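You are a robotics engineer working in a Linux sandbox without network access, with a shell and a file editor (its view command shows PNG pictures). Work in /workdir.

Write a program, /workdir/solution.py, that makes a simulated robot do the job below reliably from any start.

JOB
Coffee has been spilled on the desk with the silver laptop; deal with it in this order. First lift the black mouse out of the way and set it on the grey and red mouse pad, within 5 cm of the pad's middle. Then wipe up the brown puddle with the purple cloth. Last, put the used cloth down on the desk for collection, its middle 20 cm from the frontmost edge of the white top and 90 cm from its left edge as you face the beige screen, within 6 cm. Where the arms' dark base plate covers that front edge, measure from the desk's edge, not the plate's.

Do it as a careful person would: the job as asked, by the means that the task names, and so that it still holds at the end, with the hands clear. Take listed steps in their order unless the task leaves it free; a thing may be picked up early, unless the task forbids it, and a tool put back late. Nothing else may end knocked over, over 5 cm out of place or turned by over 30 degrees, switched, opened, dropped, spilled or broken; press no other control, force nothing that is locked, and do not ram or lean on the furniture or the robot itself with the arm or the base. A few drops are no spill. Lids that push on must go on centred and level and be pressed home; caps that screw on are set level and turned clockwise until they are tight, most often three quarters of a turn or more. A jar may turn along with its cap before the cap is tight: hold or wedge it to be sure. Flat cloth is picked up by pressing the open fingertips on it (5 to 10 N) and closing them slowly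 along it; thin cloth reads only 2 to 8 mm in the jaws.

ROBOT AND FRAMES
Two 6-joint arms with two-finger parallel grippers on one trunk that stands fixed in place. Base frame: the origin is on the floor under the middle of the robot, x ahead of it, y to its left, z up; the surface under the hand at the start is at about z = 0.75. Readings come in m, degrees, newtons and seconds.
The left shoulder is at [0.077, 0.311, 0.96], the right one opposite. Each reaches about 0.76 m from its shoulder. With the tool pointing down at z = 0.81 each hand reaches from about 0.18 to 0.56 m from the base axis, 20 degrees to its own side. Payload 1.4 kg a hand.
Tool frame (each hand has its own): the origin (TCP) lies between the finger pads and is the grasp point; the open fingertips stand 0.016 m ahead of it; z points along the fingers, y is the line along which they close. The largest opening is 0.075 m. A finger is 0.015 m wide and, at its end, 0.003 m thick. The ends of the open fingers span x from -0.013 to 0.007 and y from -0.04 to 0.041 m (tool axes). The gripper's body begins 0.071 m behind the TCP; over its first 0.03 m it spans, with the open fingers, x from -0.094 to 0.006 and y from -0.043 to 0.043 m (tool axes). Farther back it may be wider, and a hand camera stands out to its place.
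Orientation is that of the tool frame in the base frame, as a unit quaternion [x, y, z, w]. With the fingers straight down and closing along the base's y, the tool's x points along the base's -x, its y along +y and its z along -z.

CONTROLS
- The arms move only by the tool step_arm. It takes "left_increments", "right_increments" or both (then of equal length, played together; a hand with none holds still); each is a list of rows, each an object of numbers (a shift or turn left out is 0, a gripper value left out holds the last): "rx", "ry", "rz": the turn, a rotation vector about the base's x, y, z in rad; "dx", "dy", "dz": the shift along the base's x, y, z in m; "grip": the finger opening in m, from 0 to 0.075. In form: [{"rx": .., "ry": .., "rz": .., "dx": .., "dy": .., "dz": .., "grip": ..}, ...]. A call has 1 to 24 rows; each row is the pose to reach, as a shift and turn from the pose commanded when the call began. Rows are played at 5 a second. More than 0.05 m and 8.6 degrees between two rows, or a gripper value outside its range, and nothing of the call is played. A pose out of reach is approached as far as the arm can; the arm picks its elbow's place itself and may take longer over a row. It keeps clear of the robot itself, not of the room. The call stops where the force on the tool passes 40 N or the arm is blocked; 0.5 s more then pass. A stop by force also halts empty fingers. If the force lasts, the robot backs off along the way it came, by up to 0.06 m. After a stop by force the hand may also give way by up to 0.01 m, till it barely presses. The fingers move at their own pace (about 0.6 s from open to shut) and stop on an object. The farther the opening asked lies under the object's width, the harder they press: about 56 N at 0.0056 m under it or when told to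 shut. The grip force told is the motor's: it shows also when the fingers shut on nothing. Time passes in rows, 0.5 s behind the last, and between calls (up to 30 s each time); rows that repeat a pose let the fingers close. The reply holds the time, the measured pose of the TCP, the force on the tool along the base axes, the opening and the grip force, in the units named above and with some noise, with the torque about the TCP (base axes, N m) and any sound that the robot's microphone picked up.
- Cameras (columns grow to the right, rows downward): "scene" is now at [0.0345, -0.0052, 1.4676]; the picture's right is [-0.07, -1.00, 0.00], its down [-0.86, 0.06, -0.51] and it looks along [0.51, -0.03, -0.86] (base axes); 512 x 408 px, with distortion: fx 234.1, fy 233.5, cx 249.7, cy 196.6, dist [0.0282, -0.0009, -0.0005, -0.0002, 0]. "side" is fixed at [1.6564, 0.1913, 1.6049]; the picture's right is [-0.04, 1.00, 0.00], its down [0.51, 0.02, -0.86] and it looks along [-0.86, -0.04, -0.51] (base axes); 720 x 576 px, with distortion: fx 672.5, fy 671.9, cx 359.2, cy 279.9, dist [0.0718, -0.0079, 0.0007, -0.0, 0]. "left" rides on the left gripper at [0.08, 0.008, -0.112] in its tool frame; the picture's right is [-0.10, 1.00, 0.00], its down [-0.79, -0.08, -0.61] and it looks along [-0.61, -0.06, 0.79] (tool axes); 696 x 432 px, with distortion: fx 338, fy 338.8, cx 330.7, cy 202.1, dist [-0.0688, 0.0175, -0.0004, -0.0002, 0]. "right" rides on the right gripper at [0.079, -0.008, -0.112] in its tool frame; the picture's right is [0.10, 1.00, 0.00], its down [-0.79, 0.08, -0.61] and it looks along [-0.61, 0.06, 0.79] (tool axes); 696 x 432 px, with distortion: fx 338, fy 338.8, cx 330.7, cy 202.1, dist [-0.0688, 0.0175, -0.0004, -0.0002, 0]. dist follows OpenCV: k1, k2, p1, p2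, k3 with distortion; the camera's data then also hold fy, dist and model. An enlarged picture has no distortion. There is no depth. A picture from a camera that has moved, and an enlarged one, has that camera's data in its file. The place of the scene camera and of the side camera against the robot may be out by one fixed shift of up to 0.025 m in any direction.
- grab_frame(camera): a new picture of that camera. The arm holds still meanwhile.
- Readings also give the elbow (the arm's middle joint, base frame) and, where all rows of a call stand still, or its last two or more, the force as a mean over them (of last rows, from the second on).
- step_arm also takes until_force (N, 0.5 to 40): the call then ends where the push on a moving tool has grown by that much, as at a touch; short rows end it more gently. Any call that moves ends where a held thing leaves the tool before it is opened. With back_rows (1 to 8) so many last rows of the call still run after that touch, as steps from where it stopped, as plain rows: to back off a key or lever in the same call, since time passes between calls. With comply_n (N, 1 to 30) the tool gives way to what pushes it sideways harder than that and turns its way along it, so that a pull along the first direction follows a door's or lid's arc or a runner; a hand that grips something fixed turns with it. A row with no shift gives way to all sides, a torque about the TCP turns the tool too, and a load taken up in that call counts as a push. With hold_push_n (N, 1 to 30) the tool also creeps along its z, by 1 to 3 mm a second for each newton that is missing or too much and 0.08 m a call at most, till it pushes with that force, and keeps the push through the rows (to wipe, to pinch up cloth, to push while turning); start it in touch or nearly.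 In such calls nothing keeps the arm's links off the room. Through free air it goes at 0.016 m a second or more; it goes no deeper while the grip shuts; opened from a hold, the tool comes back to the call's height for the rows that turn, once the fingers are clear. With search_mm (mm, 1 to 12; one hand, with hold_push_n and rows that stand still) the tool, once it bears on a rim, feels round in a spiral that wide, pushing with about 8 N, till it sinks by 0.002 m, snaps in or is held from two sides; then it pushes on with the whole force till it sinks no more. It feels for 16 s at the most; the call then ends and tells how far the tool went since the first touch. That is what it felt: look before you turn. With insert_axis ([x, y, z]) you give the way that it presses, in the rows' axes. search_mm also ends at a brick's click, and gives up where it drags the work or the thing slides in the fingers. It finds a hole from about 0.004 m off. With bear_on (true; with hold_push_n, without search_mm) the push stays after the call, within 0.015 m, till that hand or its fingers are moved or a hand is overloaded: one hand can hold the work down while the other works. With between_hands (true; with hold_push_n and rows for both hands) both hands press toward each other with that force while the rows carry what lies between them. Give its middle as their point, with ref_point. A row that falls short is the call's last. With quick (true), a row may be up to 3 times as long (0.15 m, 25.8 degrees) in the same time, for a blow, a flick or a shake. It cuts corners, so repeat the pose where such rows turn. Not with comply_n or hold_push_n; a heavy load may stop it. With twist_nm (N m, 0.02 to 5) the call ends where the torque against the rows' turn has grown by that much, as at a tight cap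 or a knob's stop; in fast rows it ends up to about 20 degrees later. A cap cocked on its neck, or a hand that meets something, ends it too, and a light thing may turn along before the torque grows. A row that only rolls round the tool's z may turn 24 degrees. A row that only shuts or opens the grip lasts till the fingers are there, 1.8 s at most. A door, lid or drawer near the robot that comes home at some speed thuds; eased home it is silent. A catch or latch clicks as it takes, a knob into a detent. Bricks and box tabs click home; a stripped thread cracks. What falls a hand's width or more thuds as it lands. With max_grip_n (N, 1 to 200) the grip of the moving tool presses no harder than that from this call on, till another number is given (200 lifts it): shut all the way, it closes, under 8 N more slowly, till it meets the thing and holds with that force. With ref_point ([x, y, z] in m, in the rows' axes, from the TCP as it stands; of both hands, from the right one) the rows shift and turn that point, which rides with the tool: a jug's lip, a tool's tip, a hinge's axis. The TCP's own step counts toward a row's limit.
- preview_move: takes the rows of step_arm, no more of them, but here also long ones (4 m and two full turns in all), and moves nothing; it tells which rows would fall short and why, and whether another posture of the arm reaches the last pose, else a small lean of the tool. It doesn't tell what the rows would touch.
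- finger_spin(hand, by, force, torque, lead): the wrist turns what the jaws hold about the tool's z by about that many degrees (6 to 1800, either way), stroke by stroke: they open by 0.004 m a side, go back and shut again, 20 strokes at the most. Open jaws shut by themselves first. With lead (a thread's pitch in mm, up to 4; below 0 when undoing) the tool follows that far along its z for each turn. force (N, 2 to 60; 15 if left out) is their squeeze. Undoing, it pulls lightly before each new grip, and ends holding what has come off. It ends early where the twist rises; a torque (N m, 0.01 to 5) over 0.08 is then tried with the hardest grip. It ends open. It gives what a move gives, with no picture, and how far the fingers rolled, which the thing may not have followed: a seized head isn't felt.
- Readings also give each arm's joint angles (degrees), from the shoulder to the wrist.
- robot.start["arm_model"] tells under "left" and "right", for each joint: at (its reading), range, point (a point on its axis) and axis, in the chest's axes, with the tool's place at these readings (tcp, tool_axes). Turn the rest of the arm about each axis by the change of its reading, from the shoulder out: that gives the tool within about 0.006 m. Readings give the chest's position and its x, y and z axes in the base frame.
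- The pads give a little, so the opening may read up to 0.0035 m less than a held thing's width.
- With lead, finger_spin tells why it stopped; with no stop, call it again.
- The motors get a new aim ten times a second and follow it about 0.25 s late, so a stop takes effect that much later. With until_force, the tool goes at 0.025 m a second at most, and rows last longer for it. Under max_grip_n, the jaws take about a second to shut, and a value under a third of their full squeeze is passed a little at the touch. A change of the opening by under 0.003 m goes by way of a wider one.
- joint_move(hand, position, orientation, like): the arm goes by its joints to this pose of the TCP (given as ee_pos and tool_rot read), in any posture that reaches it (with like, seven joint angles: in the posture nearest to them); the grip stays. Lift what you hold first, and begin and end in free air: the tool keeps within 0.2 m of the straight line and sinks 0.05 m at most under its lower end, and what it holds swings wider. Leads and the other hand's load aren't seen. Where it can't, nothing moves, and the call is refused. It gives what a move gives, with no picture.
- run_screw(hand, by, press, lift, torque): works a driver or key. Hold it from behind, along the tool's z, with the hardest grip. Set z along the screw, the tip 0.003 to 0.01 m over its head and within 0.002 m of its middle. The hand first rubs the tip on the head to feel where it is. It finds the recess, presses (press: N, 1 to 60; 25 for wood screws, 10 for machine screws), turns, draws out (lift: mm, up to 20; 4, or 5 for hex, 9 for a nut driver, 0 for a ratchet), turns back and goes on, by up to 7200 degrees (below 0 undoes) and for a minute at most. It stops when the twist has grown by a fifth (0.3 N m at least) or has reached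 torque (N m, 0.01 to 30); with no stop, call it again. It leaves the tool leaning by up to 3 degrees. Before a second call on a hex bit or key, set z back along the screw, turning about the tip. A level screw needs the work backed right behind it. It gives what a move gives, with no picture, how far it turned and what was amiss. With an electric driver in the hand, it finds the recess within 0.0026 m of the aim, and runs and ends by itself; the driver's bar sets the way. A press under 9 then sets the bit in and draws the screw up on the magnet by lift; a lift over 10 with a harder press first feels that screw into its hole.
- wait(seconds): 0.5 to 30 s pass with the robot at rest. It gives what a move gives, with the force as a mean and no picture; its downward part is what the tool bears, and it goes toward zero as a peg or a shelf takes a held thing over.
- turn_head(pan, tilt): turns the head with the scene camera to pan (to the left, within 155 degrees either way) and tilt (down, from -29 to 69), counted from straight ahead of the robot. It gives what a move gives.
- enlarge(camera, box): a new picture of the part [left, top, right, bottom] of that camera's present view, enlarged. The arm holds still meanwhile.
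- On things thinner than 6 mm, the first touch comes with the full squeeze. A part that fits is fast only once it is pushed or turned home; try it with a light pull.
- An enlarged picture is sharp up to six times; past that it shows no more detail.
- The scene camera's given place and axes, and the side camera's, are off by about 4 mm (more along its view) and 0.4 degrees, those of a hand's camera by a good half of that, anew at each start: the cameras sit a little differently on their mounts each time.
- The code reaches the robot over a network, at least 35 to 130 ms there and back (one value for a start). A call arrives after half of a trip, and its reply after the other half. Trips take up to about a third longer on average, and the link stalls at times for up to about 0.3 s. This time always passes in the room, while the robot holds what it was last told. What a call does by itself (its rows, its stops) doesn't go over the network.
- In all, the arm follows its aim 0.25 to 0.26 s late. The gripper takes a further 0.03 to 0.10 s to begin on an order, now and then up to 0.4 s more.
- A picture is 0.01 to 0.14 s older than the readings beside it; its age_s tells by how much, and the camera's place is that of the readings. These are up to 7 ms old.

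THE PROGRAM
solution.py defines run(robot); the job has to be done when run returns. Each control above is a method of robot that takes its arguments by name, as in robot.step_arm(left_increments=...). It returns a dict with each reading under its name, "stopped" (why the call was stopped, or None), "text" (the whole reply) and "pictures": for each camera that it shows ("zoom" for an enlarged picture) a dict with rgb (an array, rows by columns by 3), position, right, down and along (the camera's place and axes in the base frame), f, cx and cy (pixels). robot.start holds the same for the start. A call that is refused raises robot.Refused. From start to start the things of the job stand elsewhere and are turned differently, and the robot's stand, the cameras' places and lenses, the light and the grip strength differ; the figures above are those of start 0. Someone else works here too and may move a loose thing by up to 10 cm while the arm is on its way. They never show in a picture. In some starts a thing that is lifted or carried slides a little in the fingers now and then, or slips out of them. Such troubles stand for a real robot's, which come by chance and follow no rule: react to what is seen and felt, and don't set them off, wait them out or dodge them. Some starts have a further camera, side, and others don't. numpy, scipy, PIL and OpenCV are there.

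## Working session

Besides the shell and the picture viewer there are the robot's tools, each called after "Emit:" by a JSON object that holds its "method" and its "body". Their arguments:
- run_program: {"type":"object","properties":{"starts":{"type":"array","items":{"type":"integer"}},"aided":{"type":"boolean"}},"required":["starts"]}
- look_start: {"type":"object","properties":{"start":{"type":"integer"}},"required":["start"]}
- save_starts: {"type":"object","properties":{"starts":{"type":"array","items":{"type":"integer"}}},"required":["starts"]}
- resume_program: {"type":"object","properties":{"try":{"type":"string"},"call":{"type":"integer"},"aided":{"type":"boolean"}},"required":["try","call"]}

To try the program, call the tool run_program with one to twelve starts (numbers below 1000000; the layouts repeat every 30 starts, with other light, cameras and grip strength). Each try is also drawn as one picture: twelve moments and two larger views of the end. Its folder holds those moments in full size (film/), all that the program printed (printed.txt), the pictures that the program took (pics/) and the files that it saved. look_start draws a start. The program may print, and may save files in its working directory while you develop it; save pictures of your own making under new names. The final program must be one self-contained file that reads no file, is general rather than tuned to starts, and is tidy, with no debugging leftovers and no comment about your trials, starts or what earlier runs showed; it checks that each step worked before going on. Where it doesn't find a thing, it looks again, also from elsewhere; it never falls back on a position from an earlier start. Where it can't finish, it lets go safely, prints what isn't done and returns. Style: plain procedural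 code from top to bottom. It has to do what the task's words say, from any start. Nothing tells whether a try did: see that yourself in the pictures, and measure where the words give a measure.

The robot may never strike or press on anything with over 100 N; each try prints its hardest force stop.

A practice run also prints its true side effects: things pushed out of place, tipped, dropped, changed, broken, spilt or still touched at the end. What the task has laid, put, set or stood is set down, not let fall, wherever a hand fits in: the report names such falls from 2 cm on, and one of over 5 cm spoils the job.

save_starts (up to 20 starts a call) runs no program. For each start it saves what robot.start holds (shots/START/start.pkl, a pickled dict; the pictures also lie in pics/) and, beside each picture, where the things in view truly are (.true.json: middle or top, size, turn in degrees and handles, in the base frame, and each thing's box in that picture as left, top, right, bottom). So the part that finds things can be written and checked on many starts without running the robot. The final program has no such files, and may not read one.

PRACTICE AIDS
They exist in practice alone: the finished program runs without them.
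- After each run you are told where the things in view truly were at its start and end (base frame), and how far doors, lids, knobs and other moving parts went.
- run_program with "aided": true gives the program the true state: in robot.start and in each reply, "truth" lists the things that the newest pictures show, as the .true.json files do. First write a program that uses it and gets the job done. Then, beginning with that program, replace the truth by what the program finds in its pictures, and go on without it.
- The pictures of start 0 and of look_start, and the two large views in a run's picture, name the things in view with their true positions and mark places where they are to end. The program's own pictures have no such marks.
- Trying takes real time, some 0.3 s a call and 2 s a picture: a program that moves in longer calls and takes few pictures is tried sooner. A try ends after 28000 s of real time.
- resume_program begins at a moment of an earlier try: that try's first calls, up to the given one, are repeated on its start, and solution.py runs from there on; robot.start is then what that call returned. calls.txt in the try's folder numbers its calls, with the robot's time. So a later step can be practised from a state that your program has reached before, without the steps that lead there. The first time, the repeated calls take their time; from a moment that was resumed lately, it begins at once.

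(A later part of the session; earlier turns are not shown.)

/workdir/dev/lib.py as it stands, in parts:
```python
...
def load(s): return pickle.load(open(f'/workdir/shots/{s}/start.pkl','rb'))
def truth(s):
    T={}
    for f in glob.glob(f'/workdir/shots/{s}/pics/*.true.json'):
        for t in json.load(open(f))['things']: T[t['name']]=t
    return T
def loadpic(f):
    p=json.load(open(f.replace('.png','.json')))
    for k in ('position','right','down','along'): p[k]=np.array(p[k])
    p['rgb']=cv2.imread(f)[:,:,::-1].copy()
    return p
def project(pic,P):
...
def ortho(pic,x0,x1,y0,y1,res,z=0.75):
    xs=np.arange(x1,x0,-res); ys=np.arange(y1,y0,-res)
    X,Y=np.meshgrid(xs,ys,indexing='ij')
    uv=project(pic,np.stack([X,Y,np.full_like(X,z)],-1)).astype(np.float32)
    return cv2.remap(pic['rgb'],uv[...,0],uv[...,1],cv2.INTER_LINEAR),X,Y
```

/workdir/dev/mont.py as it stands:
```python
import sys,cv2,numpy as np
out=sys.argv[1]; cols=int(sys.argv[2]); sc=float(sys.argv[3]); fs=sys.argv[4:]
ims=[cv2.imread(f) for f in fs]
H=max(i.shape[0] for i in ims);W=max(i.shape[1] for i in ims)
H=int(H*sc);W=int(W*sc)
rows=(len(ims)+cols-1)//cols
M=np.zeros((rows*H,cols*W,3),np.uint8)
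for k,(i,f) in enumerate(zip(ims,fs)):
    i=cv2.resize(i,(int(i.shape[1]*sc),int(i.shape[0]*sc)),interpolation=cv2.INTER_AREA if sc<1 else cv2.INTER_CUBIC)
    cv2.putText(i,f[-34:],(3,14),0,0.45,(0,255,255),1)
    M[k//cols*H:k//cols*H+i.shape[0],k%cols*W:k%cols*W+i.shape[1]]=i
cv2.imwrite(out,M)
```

View /tmp/m2.png

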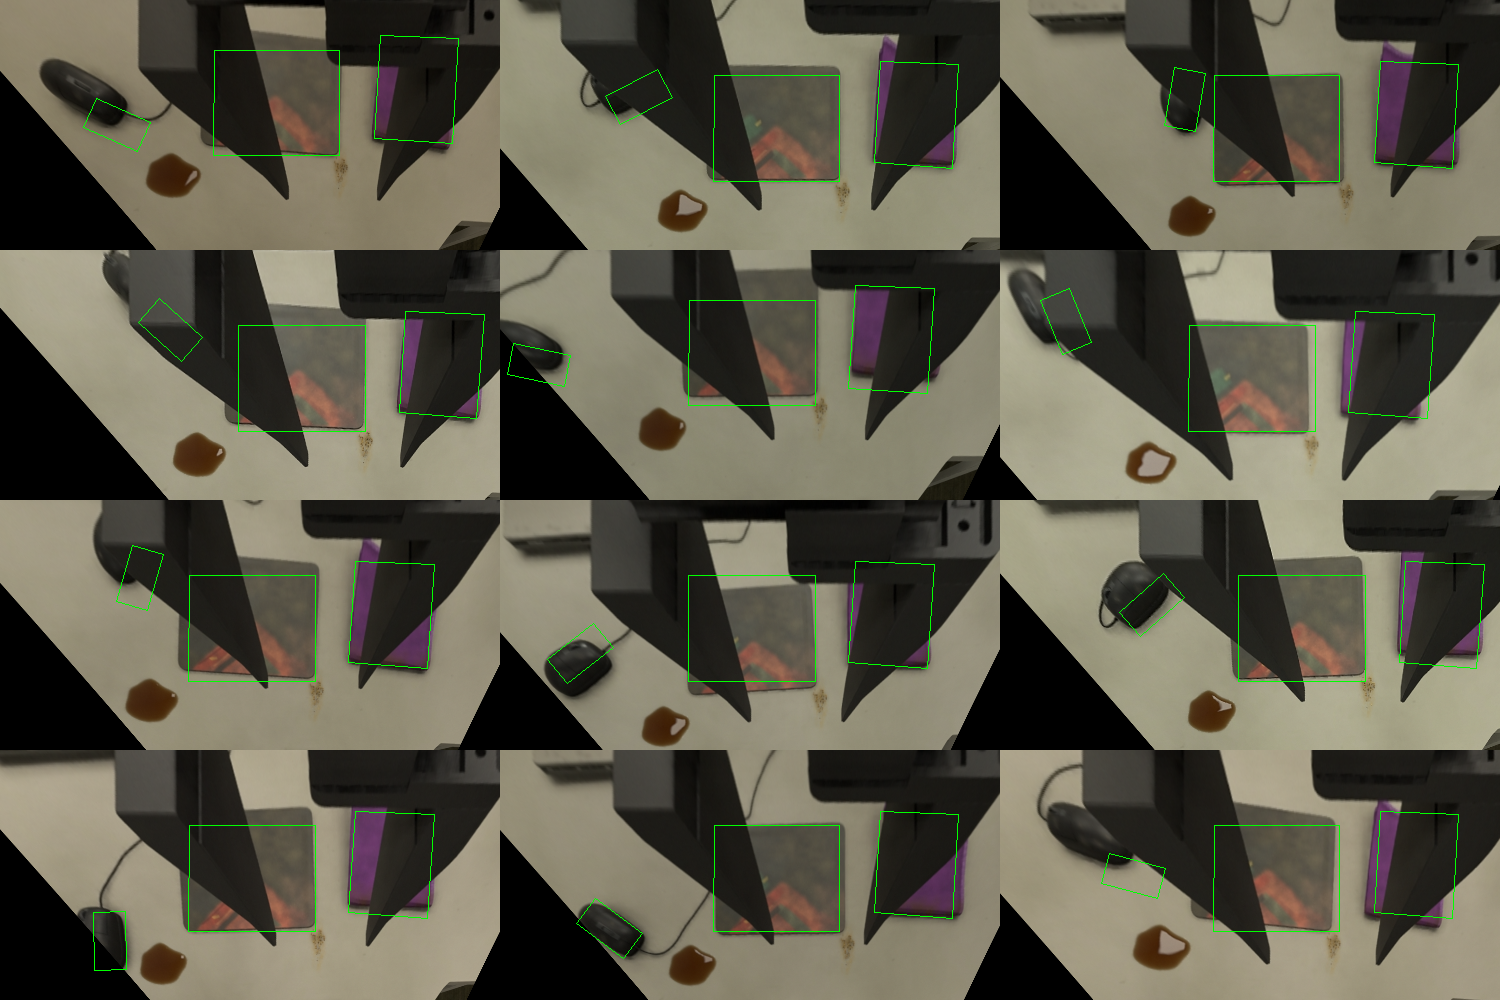

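View /tmp/m.png

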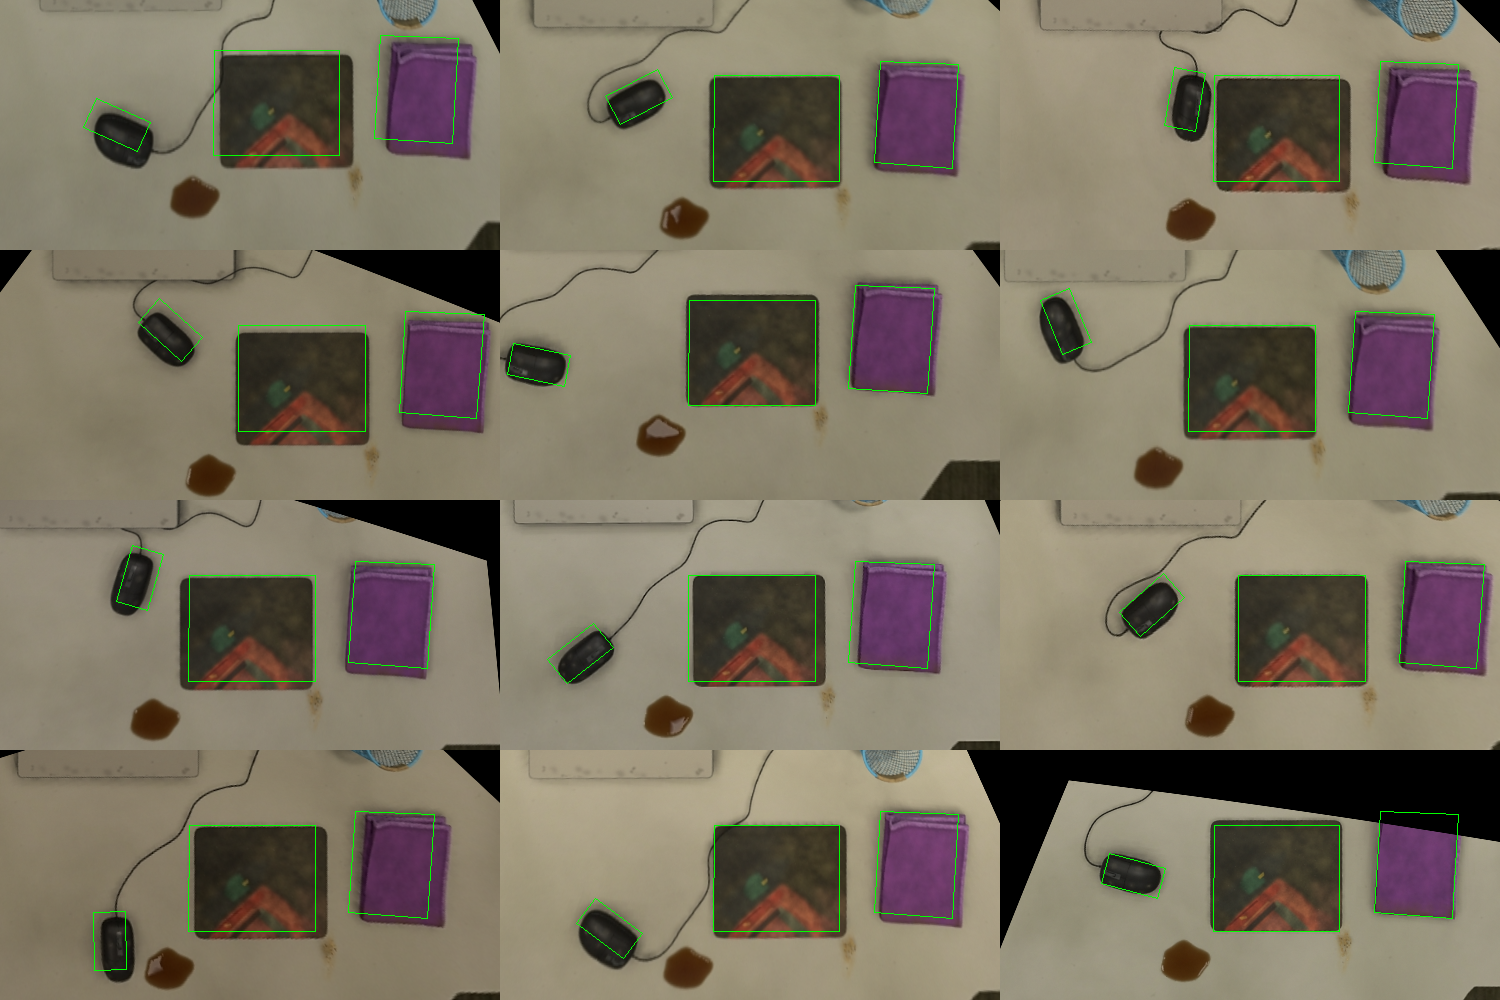

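```bash
cd /workdir/dev; cat > kin.py <<'E'
from lib import *
def fk(m,q,upto=None):
    R=np.eye(3);t=np.zeros(3);pts=[]
    for a0,a,p,ax in zip(m['at'],q,m['point'],m['axis']):
        p=np.array(p);pts.append(R@p+t+[0,0,0.96])
        Q=Rot.from_rotvec(np.array(ax)*np.radians(a-a0)).as_matrix()
        t=t+R@(p-Q@p);R=R@Q
    return R@np.array(m['tcp'])+t+[0,0,0.96],R@np.array(m['tool_axes']).T,pts
if __name__=='__main__':
    np.set_printoptions(precision=4,suppress=True)
    for s in (0,4):
        d=load(s)
        for h in('left','right'):
            m=d['arm_model'][h]
            p,R,pts=fk(m,[0,0,0,90,90,90,0]);print(h,p,R.round(3).tolist(),np.array(pts))
            print(Rot.from_quat(d[h+'_tool_rot']).as_matrix()[2],m['tool_axes'][2])
E
python3 kin.py
```

```text
left [0.281  0.3001 1.0436] [[-1.0, 0.0, -0.0], [-0.0, 1.0, 0.0], [0.0, 0.0, -1.0]] [[0.06   0.3    0.9191]
 [0.08   0.3    0.96  ]
 [0.08   0.3    0.96  ]
 [0.08   0.3    1.224 ]
 [0.325  0.3    1.284 ]
 [0.3645 0.3    1.21  ]
 [0.325  0.3    1.1747]]
[ 0.006   0.01   -0.9999] [-0.0063, 0.0098, -0.9999]
right [ 0.281  -0.3001  1.0437] [[-1.0, 0.0, 0.0], [-0.0, 1.0, 0.0], [-0.0, 0.0, -1.0]] [[ 0.06   -0.3     0.9191]
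 [ 0.08   -0.3     0.96  ]
 [ 0.08   -0.3     0.96  ]
 [ 0.08   -0.3     1.224 ]
 [ 0.3249 -0.3     1.284 ]
 [ 0.3645 -0.3     1.21  ]
 [ 0.325  -0.3     1.1747]]
[-0.004  0.008 -1.   ] [0.0033, 0.0089, -1.0]
left [0.281  0.3    1.0437] [[-1.0, 0.0, -0.0], [0.0, 1.0, -0.0], [0.0, -0.0, -1.0]] [[0.06   0.3    0.9191]
 [0.0799 0.3    0.96  ]
 [0.0799 0.3    0.96  ]
 [0.08   0.3    1.224 ]
 [0.325  0.3    1.284 ]
 [0.3645 0.3    1.21  ]
 [0.325  0.3    1.1746]]
[-0.008  0.002 -1.   ] [0.0062, 0.0024, -1.0]
right [ 0.281  -0.3     1.0437] [[-1.0, -0.0, 0.0], [-0.0, 1.0, -0.0], [-0.0, -0.0, -1.0]] [[ 0.06   -0.3     0.9191]
 [ 0.0799 -0.3     0.96  ]
 [ 0.0799 -0.3     0.96  ]
 [ 0.08   -0.3     1.224 ]
 [ 0.325  -0.2999  1.284 ]
 [ 0.3645 -0.3     1.21  ]
 [ 0.325  -0.3     1.1747]]
[-0.002   0.01   -0.9999] [0.0025, 0.0096, -1.0]
```

```bash
cd /workdir/dev; cat > reach.py <<'E'
from lib import *
BASE={'left':np.array([0.06,0.3]),'right':np.array([0.06,-0.3])}
def ik(h,p,R):
    W=p-R@np.array([0.044,0,0.1663])
    d=W[...,:2]-BASE[h]; r=np.linalg.norm(d,axis=-1); u=np.concatenate([d/r[...,None],0*r[...,None]],-1)
    n=np.cross([0,0,1.],u); z=R[...,2]
    pitch=np.arctan2((z*u).sum(-1),-z[...,2]); side=np.arcsin((z*n).sum(-1))
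    a=r-0.02-0.074*np.sin(pitch); b=W[...,2]+0.074*np.cos(pitch)-0.96
    L=np.hypot(a,b); l1,l2=0.264,0.2522
    sh=np.arctan2(a,b)-np.arccos(np.clip((L*L+l1*l1-l2*l2)/(2*L*l1),-1,1))
    bend=np.arccos(np.clip((L*L-l1*l1-l2*l2)/(2*l1*l2),-1,1))+np.arctan2(.06,.245)
    q4=np.pi-sh-bend-pitch
    x0=-(np.cos(pitch)[...,None]*u+np.sin(pitch)[...,None]*np.array([0,0,1.]))
    roll=np.arctan2((R[...,1]*x0).sum(-1),(R[...,0]*x0).sum(-1))
    return L,np.degrees(np.stack([np.arctan2(d[...,1],d[...,0]),sh,bend,q4,side,roll],-1))
DOWN=np.diag([-1.,1,-1])
def tool(head,pitch,slant):
    e=np.stack(np.broadcast_arrays(head,slant,-np.asarray(pitch)),-1)
    return Rot.from_euler('ZXY',e,degrees=True).as_matrix()@DOWN
if __name__=='__main__':
    d=load(0)
    for h in BASE: print(ik(h,np.array(d[h+'_ee_pos']),Rot.from_quat(d[h+'_tool_rot']).as_matrix()),d[h+'_joint angles'])
    for s in range(20):
        T=truth(s);m=T['mouse'];out=[]
        for h in BASE:
            F,P,S,O=[g.ravel() for g in np.meshgrid([0,180],np.arange(-30,51,5),np.arange(-40,41,2.5),[-.01,0,.01])]
            H=m['yaw']+90+F;R=tool(H,P,S)
            p=np.array(m['centre'])+np.stack([np.cos(np.radians(H)),np.sin(np.radians(H)),0*H],-1)*O[:,None]
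            L,q=ik(h,p,R)
            ok=(L<0.503)&(abs(q[:,5])<110)&(abs(q[:,3])<85)
            c=abs(S)+abs(P)*0.15+abs(O)*200+1e3*~ok
            i=c.argmin()
            if ok[i]: out.append((h,float((H[i]+180)%360-180),int(P[i]),float(S[i]),float(O[i]),q[i].round().tolist()))
        print(s,round(np.linalg.norm(m['centre'][:2]-BASE['left']),3),round(np.linalg.norm(T['mouse pad']['centre'][:2]-BASE['left']),3),out)
    for t in range(0,65,5):
        r=np.arange(0.2,0.8,0.002)
        for z in (0.768,0.85,0.95):
            L,q=ik('left',np.stack([0.06+r,0.3+0*r,z+0*r],-1),tool(0*r,t,0))
            print(t,z,r[L<0.505].max().round(3),end=' | ')
        print((tool(0,t,0)@[0.08,0,-0.112])[2].round(3))
E
python3 reach.py
```

```text
(np.float64(0.37416001129468934), array([ 32.43565487,   5.07262336, 100.87894972,  74.03193108,
         0.66796631, -32.3211595 ])) [-32.4, 5.1, 0.0, 100.9, 74.0, 90.7, -32.3]
(np.float64(0.40611500569696324), array([ 20.15967057,  19.47966461,  90.02056379,  70.12630588,
         0.35092142, -20.27540579])) [20.1, 19.5, 0.0, 90.0, 70.2, 89.6, 20.2]
0 0.541 0.682 [('left', -114.0, -10, 0.0, 0.0, [-11.0, 71.0, 44.0, 63.0, 10.0, -103.0])]
1 0.497 0.709 [('left', -79.0, 0, 0.0, 0.0, [-11.0, 68.0, 48.0, 64.0, 0.0, -68.0])]
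2 0.601 0.64 [('left', -62.0, 50, 0.0, 0.0, [1.0, 72.0, 47.0, 32.0, -43.0, -52.0])]
3 0.615 0.64 [('left', -10.0, 35, 0.0, 0.0, [-17.0, 70.0, 47.0, 28.0, 4.0, 5.0])]
4 0.679 0.67 [('left', -60.0, 50, 15.0, -0.01, [-17.0, 76.0, 44.0, 13.0, -24.0, -39.0])]
5 0.646 0.669 [('left', 48.0, 50, -17.5, 0.0, [-19.0, 75.0, 44.0, 23.0, 39.0, 62.0])]
6 0.573 0.657 [('left', -101.0, -30, 2.5, 0.0, [0.0, 76.0, 42.0, 53.0, 29.0, -103.0])]
7 0.619 0.682 [('left', 50.0, 45, 0.0, 0.0, [-1.0, 75.0, 40.0, 33.0, 33.0, 41.0])]
8 0.651 0.614 [('left', 23.0, 45, 0.0, 0.0, [3.0, 74.0, 44.0, 18.0, 14.0, 14.0])]
9 0.639 0.614 [('left', -16.0, 40, 0.0, 0.0, [-6.0, 74.0, 42.0, 24.0, -6.0, -8.0])]
10 0.474 0.639 [('left', -95.0, 0, 0.0, 0.0, [-4.0, 56.0, 71.0, 53.0, 0.0, -91.0])]
11 0.485 0.613 [('left', -52.0, 0, 0.0, 0.0, [0.0, 67.0, 49.0, 64.0, 0.0, -52.0])]
12 0.589 0.669 [('left', -49.0, 35, 0.0, 0.0, [-6.0, 69.0, 49.0, 35.0, -23.0, -37.0])]
13 0.408 0.614 [('left', 1.0, 0, 0.0, 0.0, [-2.0, 52.0, 79.0, 49.0, 0.0, 3.0]), ('right', 1.0, 50, 35.0, -0.01, [59.0, 81.0, 40.0, 5.0, -27.0, -61.0])]
14 0.433 0.64 [('left', 53.0, 0, 0.0, 0.0, [2.0, 53.0, 76.0, 51.0, 0.0, 51.0])]
15 0.551 0.657 [('left', 98.0, 0, -7.5, 0.0, [10.0, 71.0, 41.0, 60.0, -0.0, 88.0])]
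16 0.602 0.682 [('left', -46.0, 45, 0.0, 0.0, [9.0, 70.0, 49.0, 31.0, -35.0, -45.0])]
17 0.542 0.64 [('left', -105.0, 0, 5.0, 0.0, [-12.0, 70.0, 43.0, 62.0, -0.0, -93.0])]
18 0.582 0.64 [('left', 57.0, 45, 0.0, 0.0, [-10.0, 71.0, 46.0, 41.0, 40.0, 58.0])]
19 0.578 0.682 [('left', -112.0, -30, 2.5, 0.0, [-9.0, 77.0, 40.0, 53.0, 29.0, -104.0])]
0 0.768 0.478 | 0 0.85 0.462 | 0 0.95 0.424 | 0.112
5 0.768 0.498 | 5 0.85 0.484 | 5 0.95 0.444 | 0.105
10 0.768 0.52 | 10 0.85 0.504 | 10 0.95 0.464 | 0.096
15 0.768 0.542 | 15 0.85 0.526 | 15 0.95 0.486 | 0.087
20 0.768 0.562 | 20 0.85 0.548 | 20 0.95 0.508 | 0.078
25 0.768 0.584 | 25 0.85 0.57 | 25 0.95 0.532 | 0.068
30 0.768 0.604 | 30 0.85 0.592 | 30 0.95 0.556 | 0.057
35 0.768 0.624 | 35 0.85 0.614 | 35 0.95 0.58 | 0.046
40 0.768 0.644 | 40 0.85 0.634 | 40 0.95 0.602 | 0.034
45 0.768 0.662 | 45 0.85 0.654 | 45 0.95 0.626 | 0.023
50 0.768 0.68 | 50 0.85 0.674 | 50 0.95 0.648 | 0.011
55 0.768 0.696 | 55 0.85 0.692 | 55 0.95 0.668 | -0.001
60 0.768 0.708 | 60 0.85 0.708 | 60 0.95 0.688 | -0.013
```

```bash
cd /workdir/dev; cat > motion.py <<'E'
import numpy as np
import cv2
from scipy.spatial.transform import Rotation

DESK_Z = 0.75
OPEN = 0.075
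UP = np.array([0.0, 0.0, 1.0])
DOWN = np.diag([-1.0, 1.0, -1.0])
ARM_BASE = {"left": np.array([0.06, 0.3, 0.0]), "right": np.array([0.06, -0.3, 0.0])}
now = {}

def note(reply):
    now.update(reply)
    return reply

def pose(hand):
    return np.array(now[hand + "_ee_pos"]), Rotation.from_quat(now[hand + "_tool_rot"]).as_matrix()

def tool(heading, pitch=0.0, slant=0.0):
    angles = np.stack(np.broadcast_arrays(heading, slant, -np.asarray(pitch)), -1)
    return Rotation.from_euler("ZXY", angles, degrees=True).as_matrix() @ DOWN

def bearing(v):
    return np.degrees(np.arctan2(v[..., 1], v[..., 0]))

def lean_and_twist(rot):
    axis = np.cross(-UP, rot[:, 2])
    lean = axis / max(np.linalg.norm(axis), 1e-9) * np.arccos(np.clip(-rot[2, 2], -1, 1))
    upright = Rotation.from_rotvec(-lean).as_matrix() @ rot
    return np.r_[lean, bearing(-upright[:, 0])]

def row(shift, turn=(0, 0, 0), grip=None):
    r = dict(zip(("dx", "dy", "dz", "rx", "ry", "rz"), map(float, np.r_[shift, turn])))
    if grip is not None:
        r["grip"] = float(grip)
    return r

def play(robot, hand, rows, **options):
    return note(robot.step_arm(**{hand + "_increments": rows}, **options))

def move(robot, hand, place, rot=None, step=0.03, grip=None, **options):
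    for _ in range(4):
        p0, r0 = pose(hand)
        rot = r0 if rot is None else rot
        a, b = lean_and_twist(r0), lean_and_twist(rot)
        angle = np.degrees(np.linalg.norm((b - a)[:3])) + abs(b[3] - a[3])
        n = int(max(np.linalg.norm(place - p0) / step, angle / (step * 180))) + 1
        rows = []
        for i in range(1, min(n, 24) + 1):
            t = i / n - 0.06 * np.sin(2 * np.pi * i / n)
            c = a + t * (b - a)
            r = Rotation.from_rotvec(c[:3]).as_matrix() @ tool(c[3])
            rows.append(row(t * (place - p0), Rotation.from_matrix(r @ r0.T).as_rotvec(), grip))
        reply = play(robot, hand, rows, **options)
        if n <= 24 or reply["stopped"]:
            break
    return reply
E
cat > dbg.py <<'E'

np.set_printoptions(precision=4,suppress=True,linewidth=200)
def show(tag,hand,target=None):
    p,R=pose(hand);lt=lean_and_twist(R)
    extra=[l for l in now['text'].split('\n') if not any(l.startswith(k) for k in('time_s','left_','right_','chest','head','left joints','right joints'))]
    print(f"{tag} t={now['time_s']} p={p} err={None if target is None else ((p-target)*1000).round(1)} lean={np.degrees(lt[:2]).round(1)} tw={lt[3]:.1f} F={now[hand+'_force']} gap={now[hand+'_finger_gap']} gf={now[hand+'_finger_force']} stop={now['stopped']} {extra}")
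def true(name):
    return [t for t in now['truth'] if t['name']==name][0]
def zoom_at(robot,cam,P,half):
    pic=robot.start['pictures'][cam] if cam in robot.start['pictures'] else robot.grab_frame(camera=cam)['pictures'][cam]
    robot.start['pictures'][cam]=pic
    d=np.array(P)-pic['position'];z=d@pic['along']
    u=pic['cx']+pic['f']*(d@pic['right'])/z;v=pic['cy']+pic['f']*(d@pic['down'])/z;h=half*pic['f']/z
    H,W=pic['rgb'].shape[:2]
    u=np.clip(u,h,W-h);v=np.clip(v,h*.8,H-h*.8)
    o=robot.enlarge(camera=cam,box=[int(u-h),int(v-h*.8),int(u+h),int(v+h*.8)])
    if 'truth' in o: now['truth']=o['truth']
E
cat > e1.py <<'E'

def run(robot):
    note(robot.start)
    h='right'
    c=np.array(true('purple cloth')['centre'])+[-0.03,0.0,0]
    R=tool(bearing(c-ARM_BASE[h]),30)
    for dz in (0.07,0.07,0.07,0.04):
        t=c+[0,0,dz];move(robot,h,t,R);show('over',h,t)
    for i in range(3):
        play(robot,h,[row([0,0,-0.004]),row([0,0,-0.008])]);show('down',h)
    play(robot,h,[row([0,0,0])]*10,hold_push_n=7);show('press',h)
    zoom_at(robot,'side',c,0.17)
    play(robot,h,[row([0,0,0],grip=g) for g in np.linspace(0.07,0,12)],hold_push_n=7);show('close',h)
    zoom_at(robot,'side',c,0.17)
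    t=pose(h)[0]+[-0.03,0,0.08];move(robot,h,t,R,step=0.015);show('lift',h,t)
    zoom_at(robot,'side',t,0.2);print(true('purple cloth'))
    t=pose(h)[0]+[-0.06,0,0.10];move(robot,h,t,R,step=0.015);show('lift',h,t)
    zoom_at(robot,'side',t-[0,0,.05],0.25);print(true('purple cloth'))
    pud=np.array([0.477,0.122,0.75]);R=tool(bearing(pud-ARM_BASE[h]),38)
    t=np.array([0.42,-0.1,0.94]);move(robot,h,t,tool(25,30),step=0.02);show('carry',h,t)
    t=pud+[0,0,0.17];move(robot,h,t,R,step=0.02);show('carry',h,t)
    zoom_at(robot,'side',t-[0,0,.05],0.25);print(true('purple cloth'))
    t=pud+[0,0,0.04];move(robot,h,t,R,step=0.015);show('lower',h,t)
    play(robot,h,[row([0,0,0])]*10,hold_push_n=6);show('press',h)
    zoom_at(robot,'side',t,0.2);print(true('purple cloth'))
    play(robot,h,[row([-0.01*i,-0.003*i,0]) for i in range(1,21)]);show('wipe',h)
    zoom_at(robot,'side',t,0.25);print(true('purple cloth'))
    robot.grab_frame(camera='right')
    robot.grab_frame(camera='scene')
E
cat motion.py dbg.py e1.py > ../solution.py
```

```text
(no output)
```

Emit:
{"method": "run_program", "body": {"starts": [0], "aided": true}}

```text
start 0: the program ran to its end; ended at 37 s after 25 calls; force stops 0; side effects: purple cloth is still touched; picture: runs/004_start0/film.png
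truly, at the start (base frame, m): mouse middle [0.6, 0.266, 0.768], turned 156.0 degrees; mouse pad middle [0.643, -0.054, 0.751], its own corners [[0.538, 0.073, 0.752], [0.538, -0.18, 0.752], [0.749, -0.18, 0.752], [0.749, 0.072, 0.752]], 100% lying open; purple cloth middle [0.672, -0.333, 0.757], its own corners [[0.772, -0.418, 0.752], [0.774, -0.413, 0.755], [0.773, -0.409, 0.759], [0.76, -0.418, 0.763]], 26% lying open; desk front strip top [0.296, 0.295, 0.75], turned -90.0 degrees; USB stick middle [0.5, 0.694, 0.754], turned 0.0 degrees; right mouse button middle [0.574, 0.243, 0.773], turned to -0.0 degrees (shut 0.0, open 2.0); scroll wheel middle [0.588, 0.238, 0.774], turned to 0.0 degrees (shut 0.0, open 360.0); left mouse button middle [0.599, 0.232, 0.774], turned to -0.0 degrees (shut 0.0, open 2.0)
truly, at the end (base frame, m): mouse middle [0.6, 0.266, 0.768], turned 156.0 degrees; mouse pad middle [0.643, -0.054, 0.751], its own corners [[0.538, 0.073, 0.752], [0.538, -0.18, 0.752], [0.749, -0.18, 0.752], [0.749, 0.072, 0.752]], 100% lying open; purple cloth middle [0.346, 0.101, 0.769], its own corners [[0.449, 0.089, 0.752], [0.457, 0.106, 0.752], [0.457, 0.107, 0.756], [0.451, 0.098, 0.762]], 18% lying open; desk front strip top [0.296, 0.295, 0.75], turned -90.0 degrees; right mouse button middle [0.574, 0.243, 0.773], turned to -0.0 degrees (shut 0.0, open 2.0); scroll wheel middle [0.588, 0.238, 0.774], turned to -0.0 degrees (shut 0.0, open 360.0); left mouse button middle [0.599, 0.232, 0.774], turned to -0.0 degrees (shut 0.0, open 2.0); USB stick middle [0.5, 0.694, 0.754], turned 0.0 degrees
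truly, parts that move: right mouse button turns from 0 (shut) to 2 (open) degrees: -0 at the start, -0 to -0 on the way, -0 at the end; scroll wheel turns from 0 (shut) to 360 (open) degrees: 0 at the start, 0 to 0 on the way, -0 at the end; left mouse button turns from 0 (shut) to 2 (open) degrees: -0 at the start, -0 to -0 on the way, -0 at the end
 []
lift t=17.6 p=[ 0.6335 -0.3326  0.8083] err=[-25.6   2.3 -51.3] lean=[ -1.1 -23.2] tw=-3.2 F=[-4.5, 2.2, -1.8] gap=0.0138 gf=55.8 stop=None []
{'name': 'purple cloth', 'centre': [0.651, -0.329, 0.776], 'corners': [[0.738, -0.259, 0.752], [0.563, -0.273, 0.764], [0.546, -0.362, 0.768], [0.731, -0.412, 0.752]], 'top_z': 0.826, 'own_corners': [[0.731, -0.412, 0.752], [0.735, -0.407, 0.755], [0.736, -0.404, 0.759], [0.723, -0.41, 0.763]], 'lies_open': 0.17}
lift t=19.9 p=[ 0.5709 -0.3317  0.8994] err=[-2.6  0.9 -8.9] lean=[ -1.5 -28.4] tw=-3.3 F=[7.5, 0.3, -0.7] gap=0.0138 gf=56.3 stop=None []
{'name': 'purple cloth', 'centre': [0.588, -0.328, 0.857], 'corners': [[0.679, -0.338, 0.832], [0.669, -0.261, 0.828], [0.505, -0.278, 0.844], [0.494, -0.369, 0.849]], 'top_z': 0.911, 'own_corners': [[0.639, -0.367, 0.773], [0.647, -0.366, 0.783], [0.649, -0.368, 0.791], [0.642, -0.375, 0.799]], 'lies_open': 0.13}
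carry t=23.4 p=[ 0.4229 -0.1078  0.9457] err=[ 2.9 -7.8  5.7] lean=[ 11.5 -28.7] tw=22.1 F=[6.9, 3.5, 0.6] gap=0.0136 gf=55.3 stop=None []
carry t=26.4 p=[0.482  0.1177 0.9262] err=[ 5.  -4.3  6.2] lean=[ 26.7 -28. ] tw=44.2 F=[-10.9, -10.9, -3.0] gap=0.0135 gf=54.9 stop=None []
{'name': 'purple cloth', 'centre': [0.5, 0.124, 0.879], 'corners': [[0.554, 0.194, 0.859], [0.495, 0.228, 0.856], [0.417, 0.096, 0.86], [0.475, 0.033, 0.86]], 'top_z': 0.932, 'own_corners': [[0.558, 0.122, 0.798], [0.56, 0.132, 0.806], [0.563, 0.131, 0.813], [0.568, 0.123, 0.824]], 'lies_open': 0.13}
lower t=29.1 p=[0.4808 0.1282 0.8026] err=[ 3.8  6.2 12.6] lean=[ 27.9 -27.8] tw=45.6 F=[-1.9, -2.5, 2.8] gap=0.0135 gf=55.1 stop=None []
press t=31.7 p=[0.4928 0.1413 0.7921] err=None lean=[ 28.6 -28.3] tw=45.9 F=[-8.1, -7.5, 4.3] gap=0.0135 gf=54.8 stop=None []
{'name': 'purple cloth', 'centre': [0.515, 0.141, 0.769], 'corners': [[0.627, 0.146, 0.752], [0.517, 0.251, 0.762], [0.424, 0.117, 0.754], [0.475, 0.048, 0.755]], 'top_z': 0.806, 'own_corners': [[0.563, 0.126, 0.756], [0.584, 0.141, 0.754], [0.627, 0.146, 0.752], [0.624, 0.138, 0.758]], 'lies_open': 0.16}
wipe t=36.4 p=[0.3068 0.1006 0.7932] err=None lean=[ 32.3 -31.4] tw=45.7 F=[3.6, 5.4, 3.2] gap=0.0136 gf=54.8 stop=None []
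{'name': 'purple cloth', 'centre': [0.346, 0.101, 0.769], 'corners': [[0.457, 0.106, 0.752], [0.366, 0.213, 0.774], [0.249, 0.091, 0.758], [0.332, 0.004, 0.756]], 'top_z': 0.802, 'own_corners': [[0.449, 0.089, 0.752], [0.457, 0.106, 0.752], [0.457, 0.107, 0.756], [0.451, 0.098, 0.762]], 'lies_open': 0.18}
```

```bash
cd /workdir; head -11 runs/004_start0/printed.txt | cut -c1-330; P=runs/004_start0/pics; python3 dev/mont.py /tmp/m.png 3 0.65 $(ls $P/*.png | grep -v 000_)
```

```text
over t=3.0 p=[ 0.6417 -0.3328  0.832 ] err=[-0.3  0.2  5. ] lean=[ -1.7 -30.2] tw=-3.2 F=[-13.5, 1.4, -0.9] gap=0.0749 gf=0.1 stop=None []
over t=3.8 p=[ 0.6421 -0.3326  0.8286] err=[0.1 0.4 1.6] lean=[ -1.7 -30.1] tw=-3.2 F=[-2.6, -0.2, 1.1] gap=0.0749 gf=0.0 stop=None []
over t=4.6 p=[ 0.6421 -0.3327  0.8279] err=[0.1 0.3 0.9] lean=[ -1.7 -30.1] tw=-3.2 F=[-4.1, 0.4, 1.4] gap=0.0749 gf=0.0 stop=None []
over t=5.6 p=[ 0.6453 -0.3332  0.7992] err=[ 3.3 -0.2  2.2] lean=[ -1.7 -30.3] tw=-3.2 F=[7.5, 0.0, 2.1] gap=0.0749 gf=0.0 stop=None []
down t=6.6 p=[ 0.645  -0.3327  0.791 ] err=None lean=[ -1.7 -30.2] tw=-3.2 F=[0.2, -0.2, 2.2] gap=0.0749 gf=0.1 stop=None []
down t=7.6 p=[ 0.6458 -0.3332  0.7844] err=None lean=[ -1.7 -30.3] tw=-3.2 F=[0.9, 0.8, 1.5] gap=0.0749 gf=0.0 stop=None []
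down t=8.6 p=[ 0.648  -0.3334  0.7822] err=None lean=[ -1.7 -30.9] tw=-3.2 F=[1.0, 0.0, 3.1] gap=0.0749 gf=0.2 stop=None []
press t=11.2 p=[ 0.6679 -0.334   0.78  ] err=None lean=[ -1.6 -33.6] tw=-3.1 F=[-8.6, 0.5, 6.3] gap=0.0748 gf=0.0 stop=None []
close t=15.7 p=[ 0.6891 -0.3349  0.7796] err=None lean=[ -1.7 -36.2] tw=-3.0 F=[-9.9, 1.0, 8.2] gap=0.0137 gf=56.3 stop=None []
lift t=17.6 p=[ 0.6335 -0.3326  0.8083] err=[-25.6   2.3 -51.3] lean=[ -1.1 -23.2] tw=-3.2 F=[-4.5, 2.2, -1.8] gap=0.0138 gf=55.8 stop=None []
{'name': 'purple cloth', 'centre': [0.651, -0.329, 0.776], 'corners': [[0.738, -0.259, 0.752], [0.563, -0.273, 0.764], [0.546, -0.362, 0.768], [0.731, -0.412, 0.752]], 'top_z': 0.826, 'own_corners': [[0.731, -0.412, 0.752], [0.735, -0.407, 0.755], [0.736, -0.404, 0.759], [0.723, -0.41, 0.763]], 'lies_open': 0.17}
```

View /tmp/m.png

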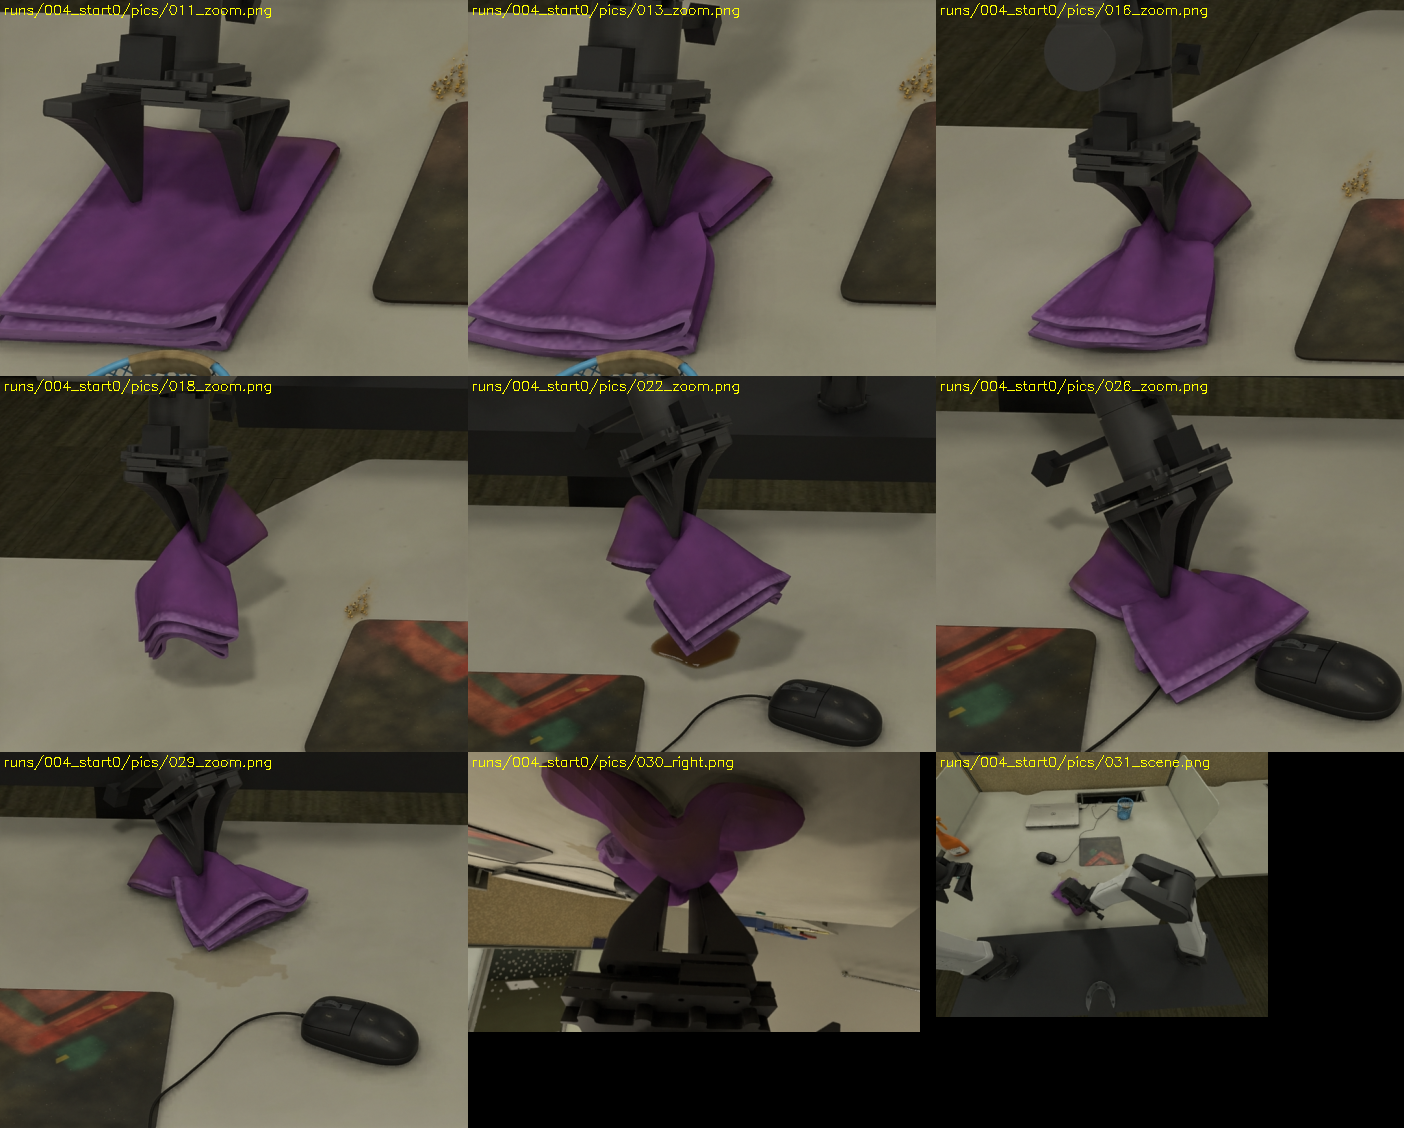

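```bash
cd /workdir/dev; cat > o3.py <<'E'
from lib import *
ims=[]
for s in [3,4,7,9,13,14]:
    d=load(s)
    im,X,Y=ortho(d['pictures']['scene'],-0.25,0.25,-0.5,0.5,0.002,z=0.865)
    im=(255*(im/255.)**0.55).astype(np.uint8)[:,:,::-1].copy()
    for x in(-.1,0,.1): 
        for y in np.arange(-.4,.41,.1): cv2.circle(im,(int((0.5-y)/.002),int((.25-x)/.002)),1,(0,255,0),-1)
    ims.append(im)
pic=loadpic('../runs/003_start0/pics/003_scene.png')
for y in (0.855,-0.56):
    X,Z=np.meshgrid(np.arange(0.3,1.3,0.002)[:500],np.arange(1.2,0.7,-0.002)[:250])
    uv=project(pic,np.stack([X,0*X+y,Z],-1)).astype(np.float32)
    ims.append(cv2.remap(pic['rgb'],uv[...,0],uv[...,1],cv2.INTER_LINEAR)[:,:,::-1])
im,X,Y=ortho(pic,0.2,1.2,-1,1,0.004);ims.append(im[:250,:500,::-1])
cv2.imwrite('/tmp/m.png',np.vstack([np.hstack(ims[i:i+3]) for i in range(0,9,3)]))
E
python3 o3.py
```

```text
(no output)
```

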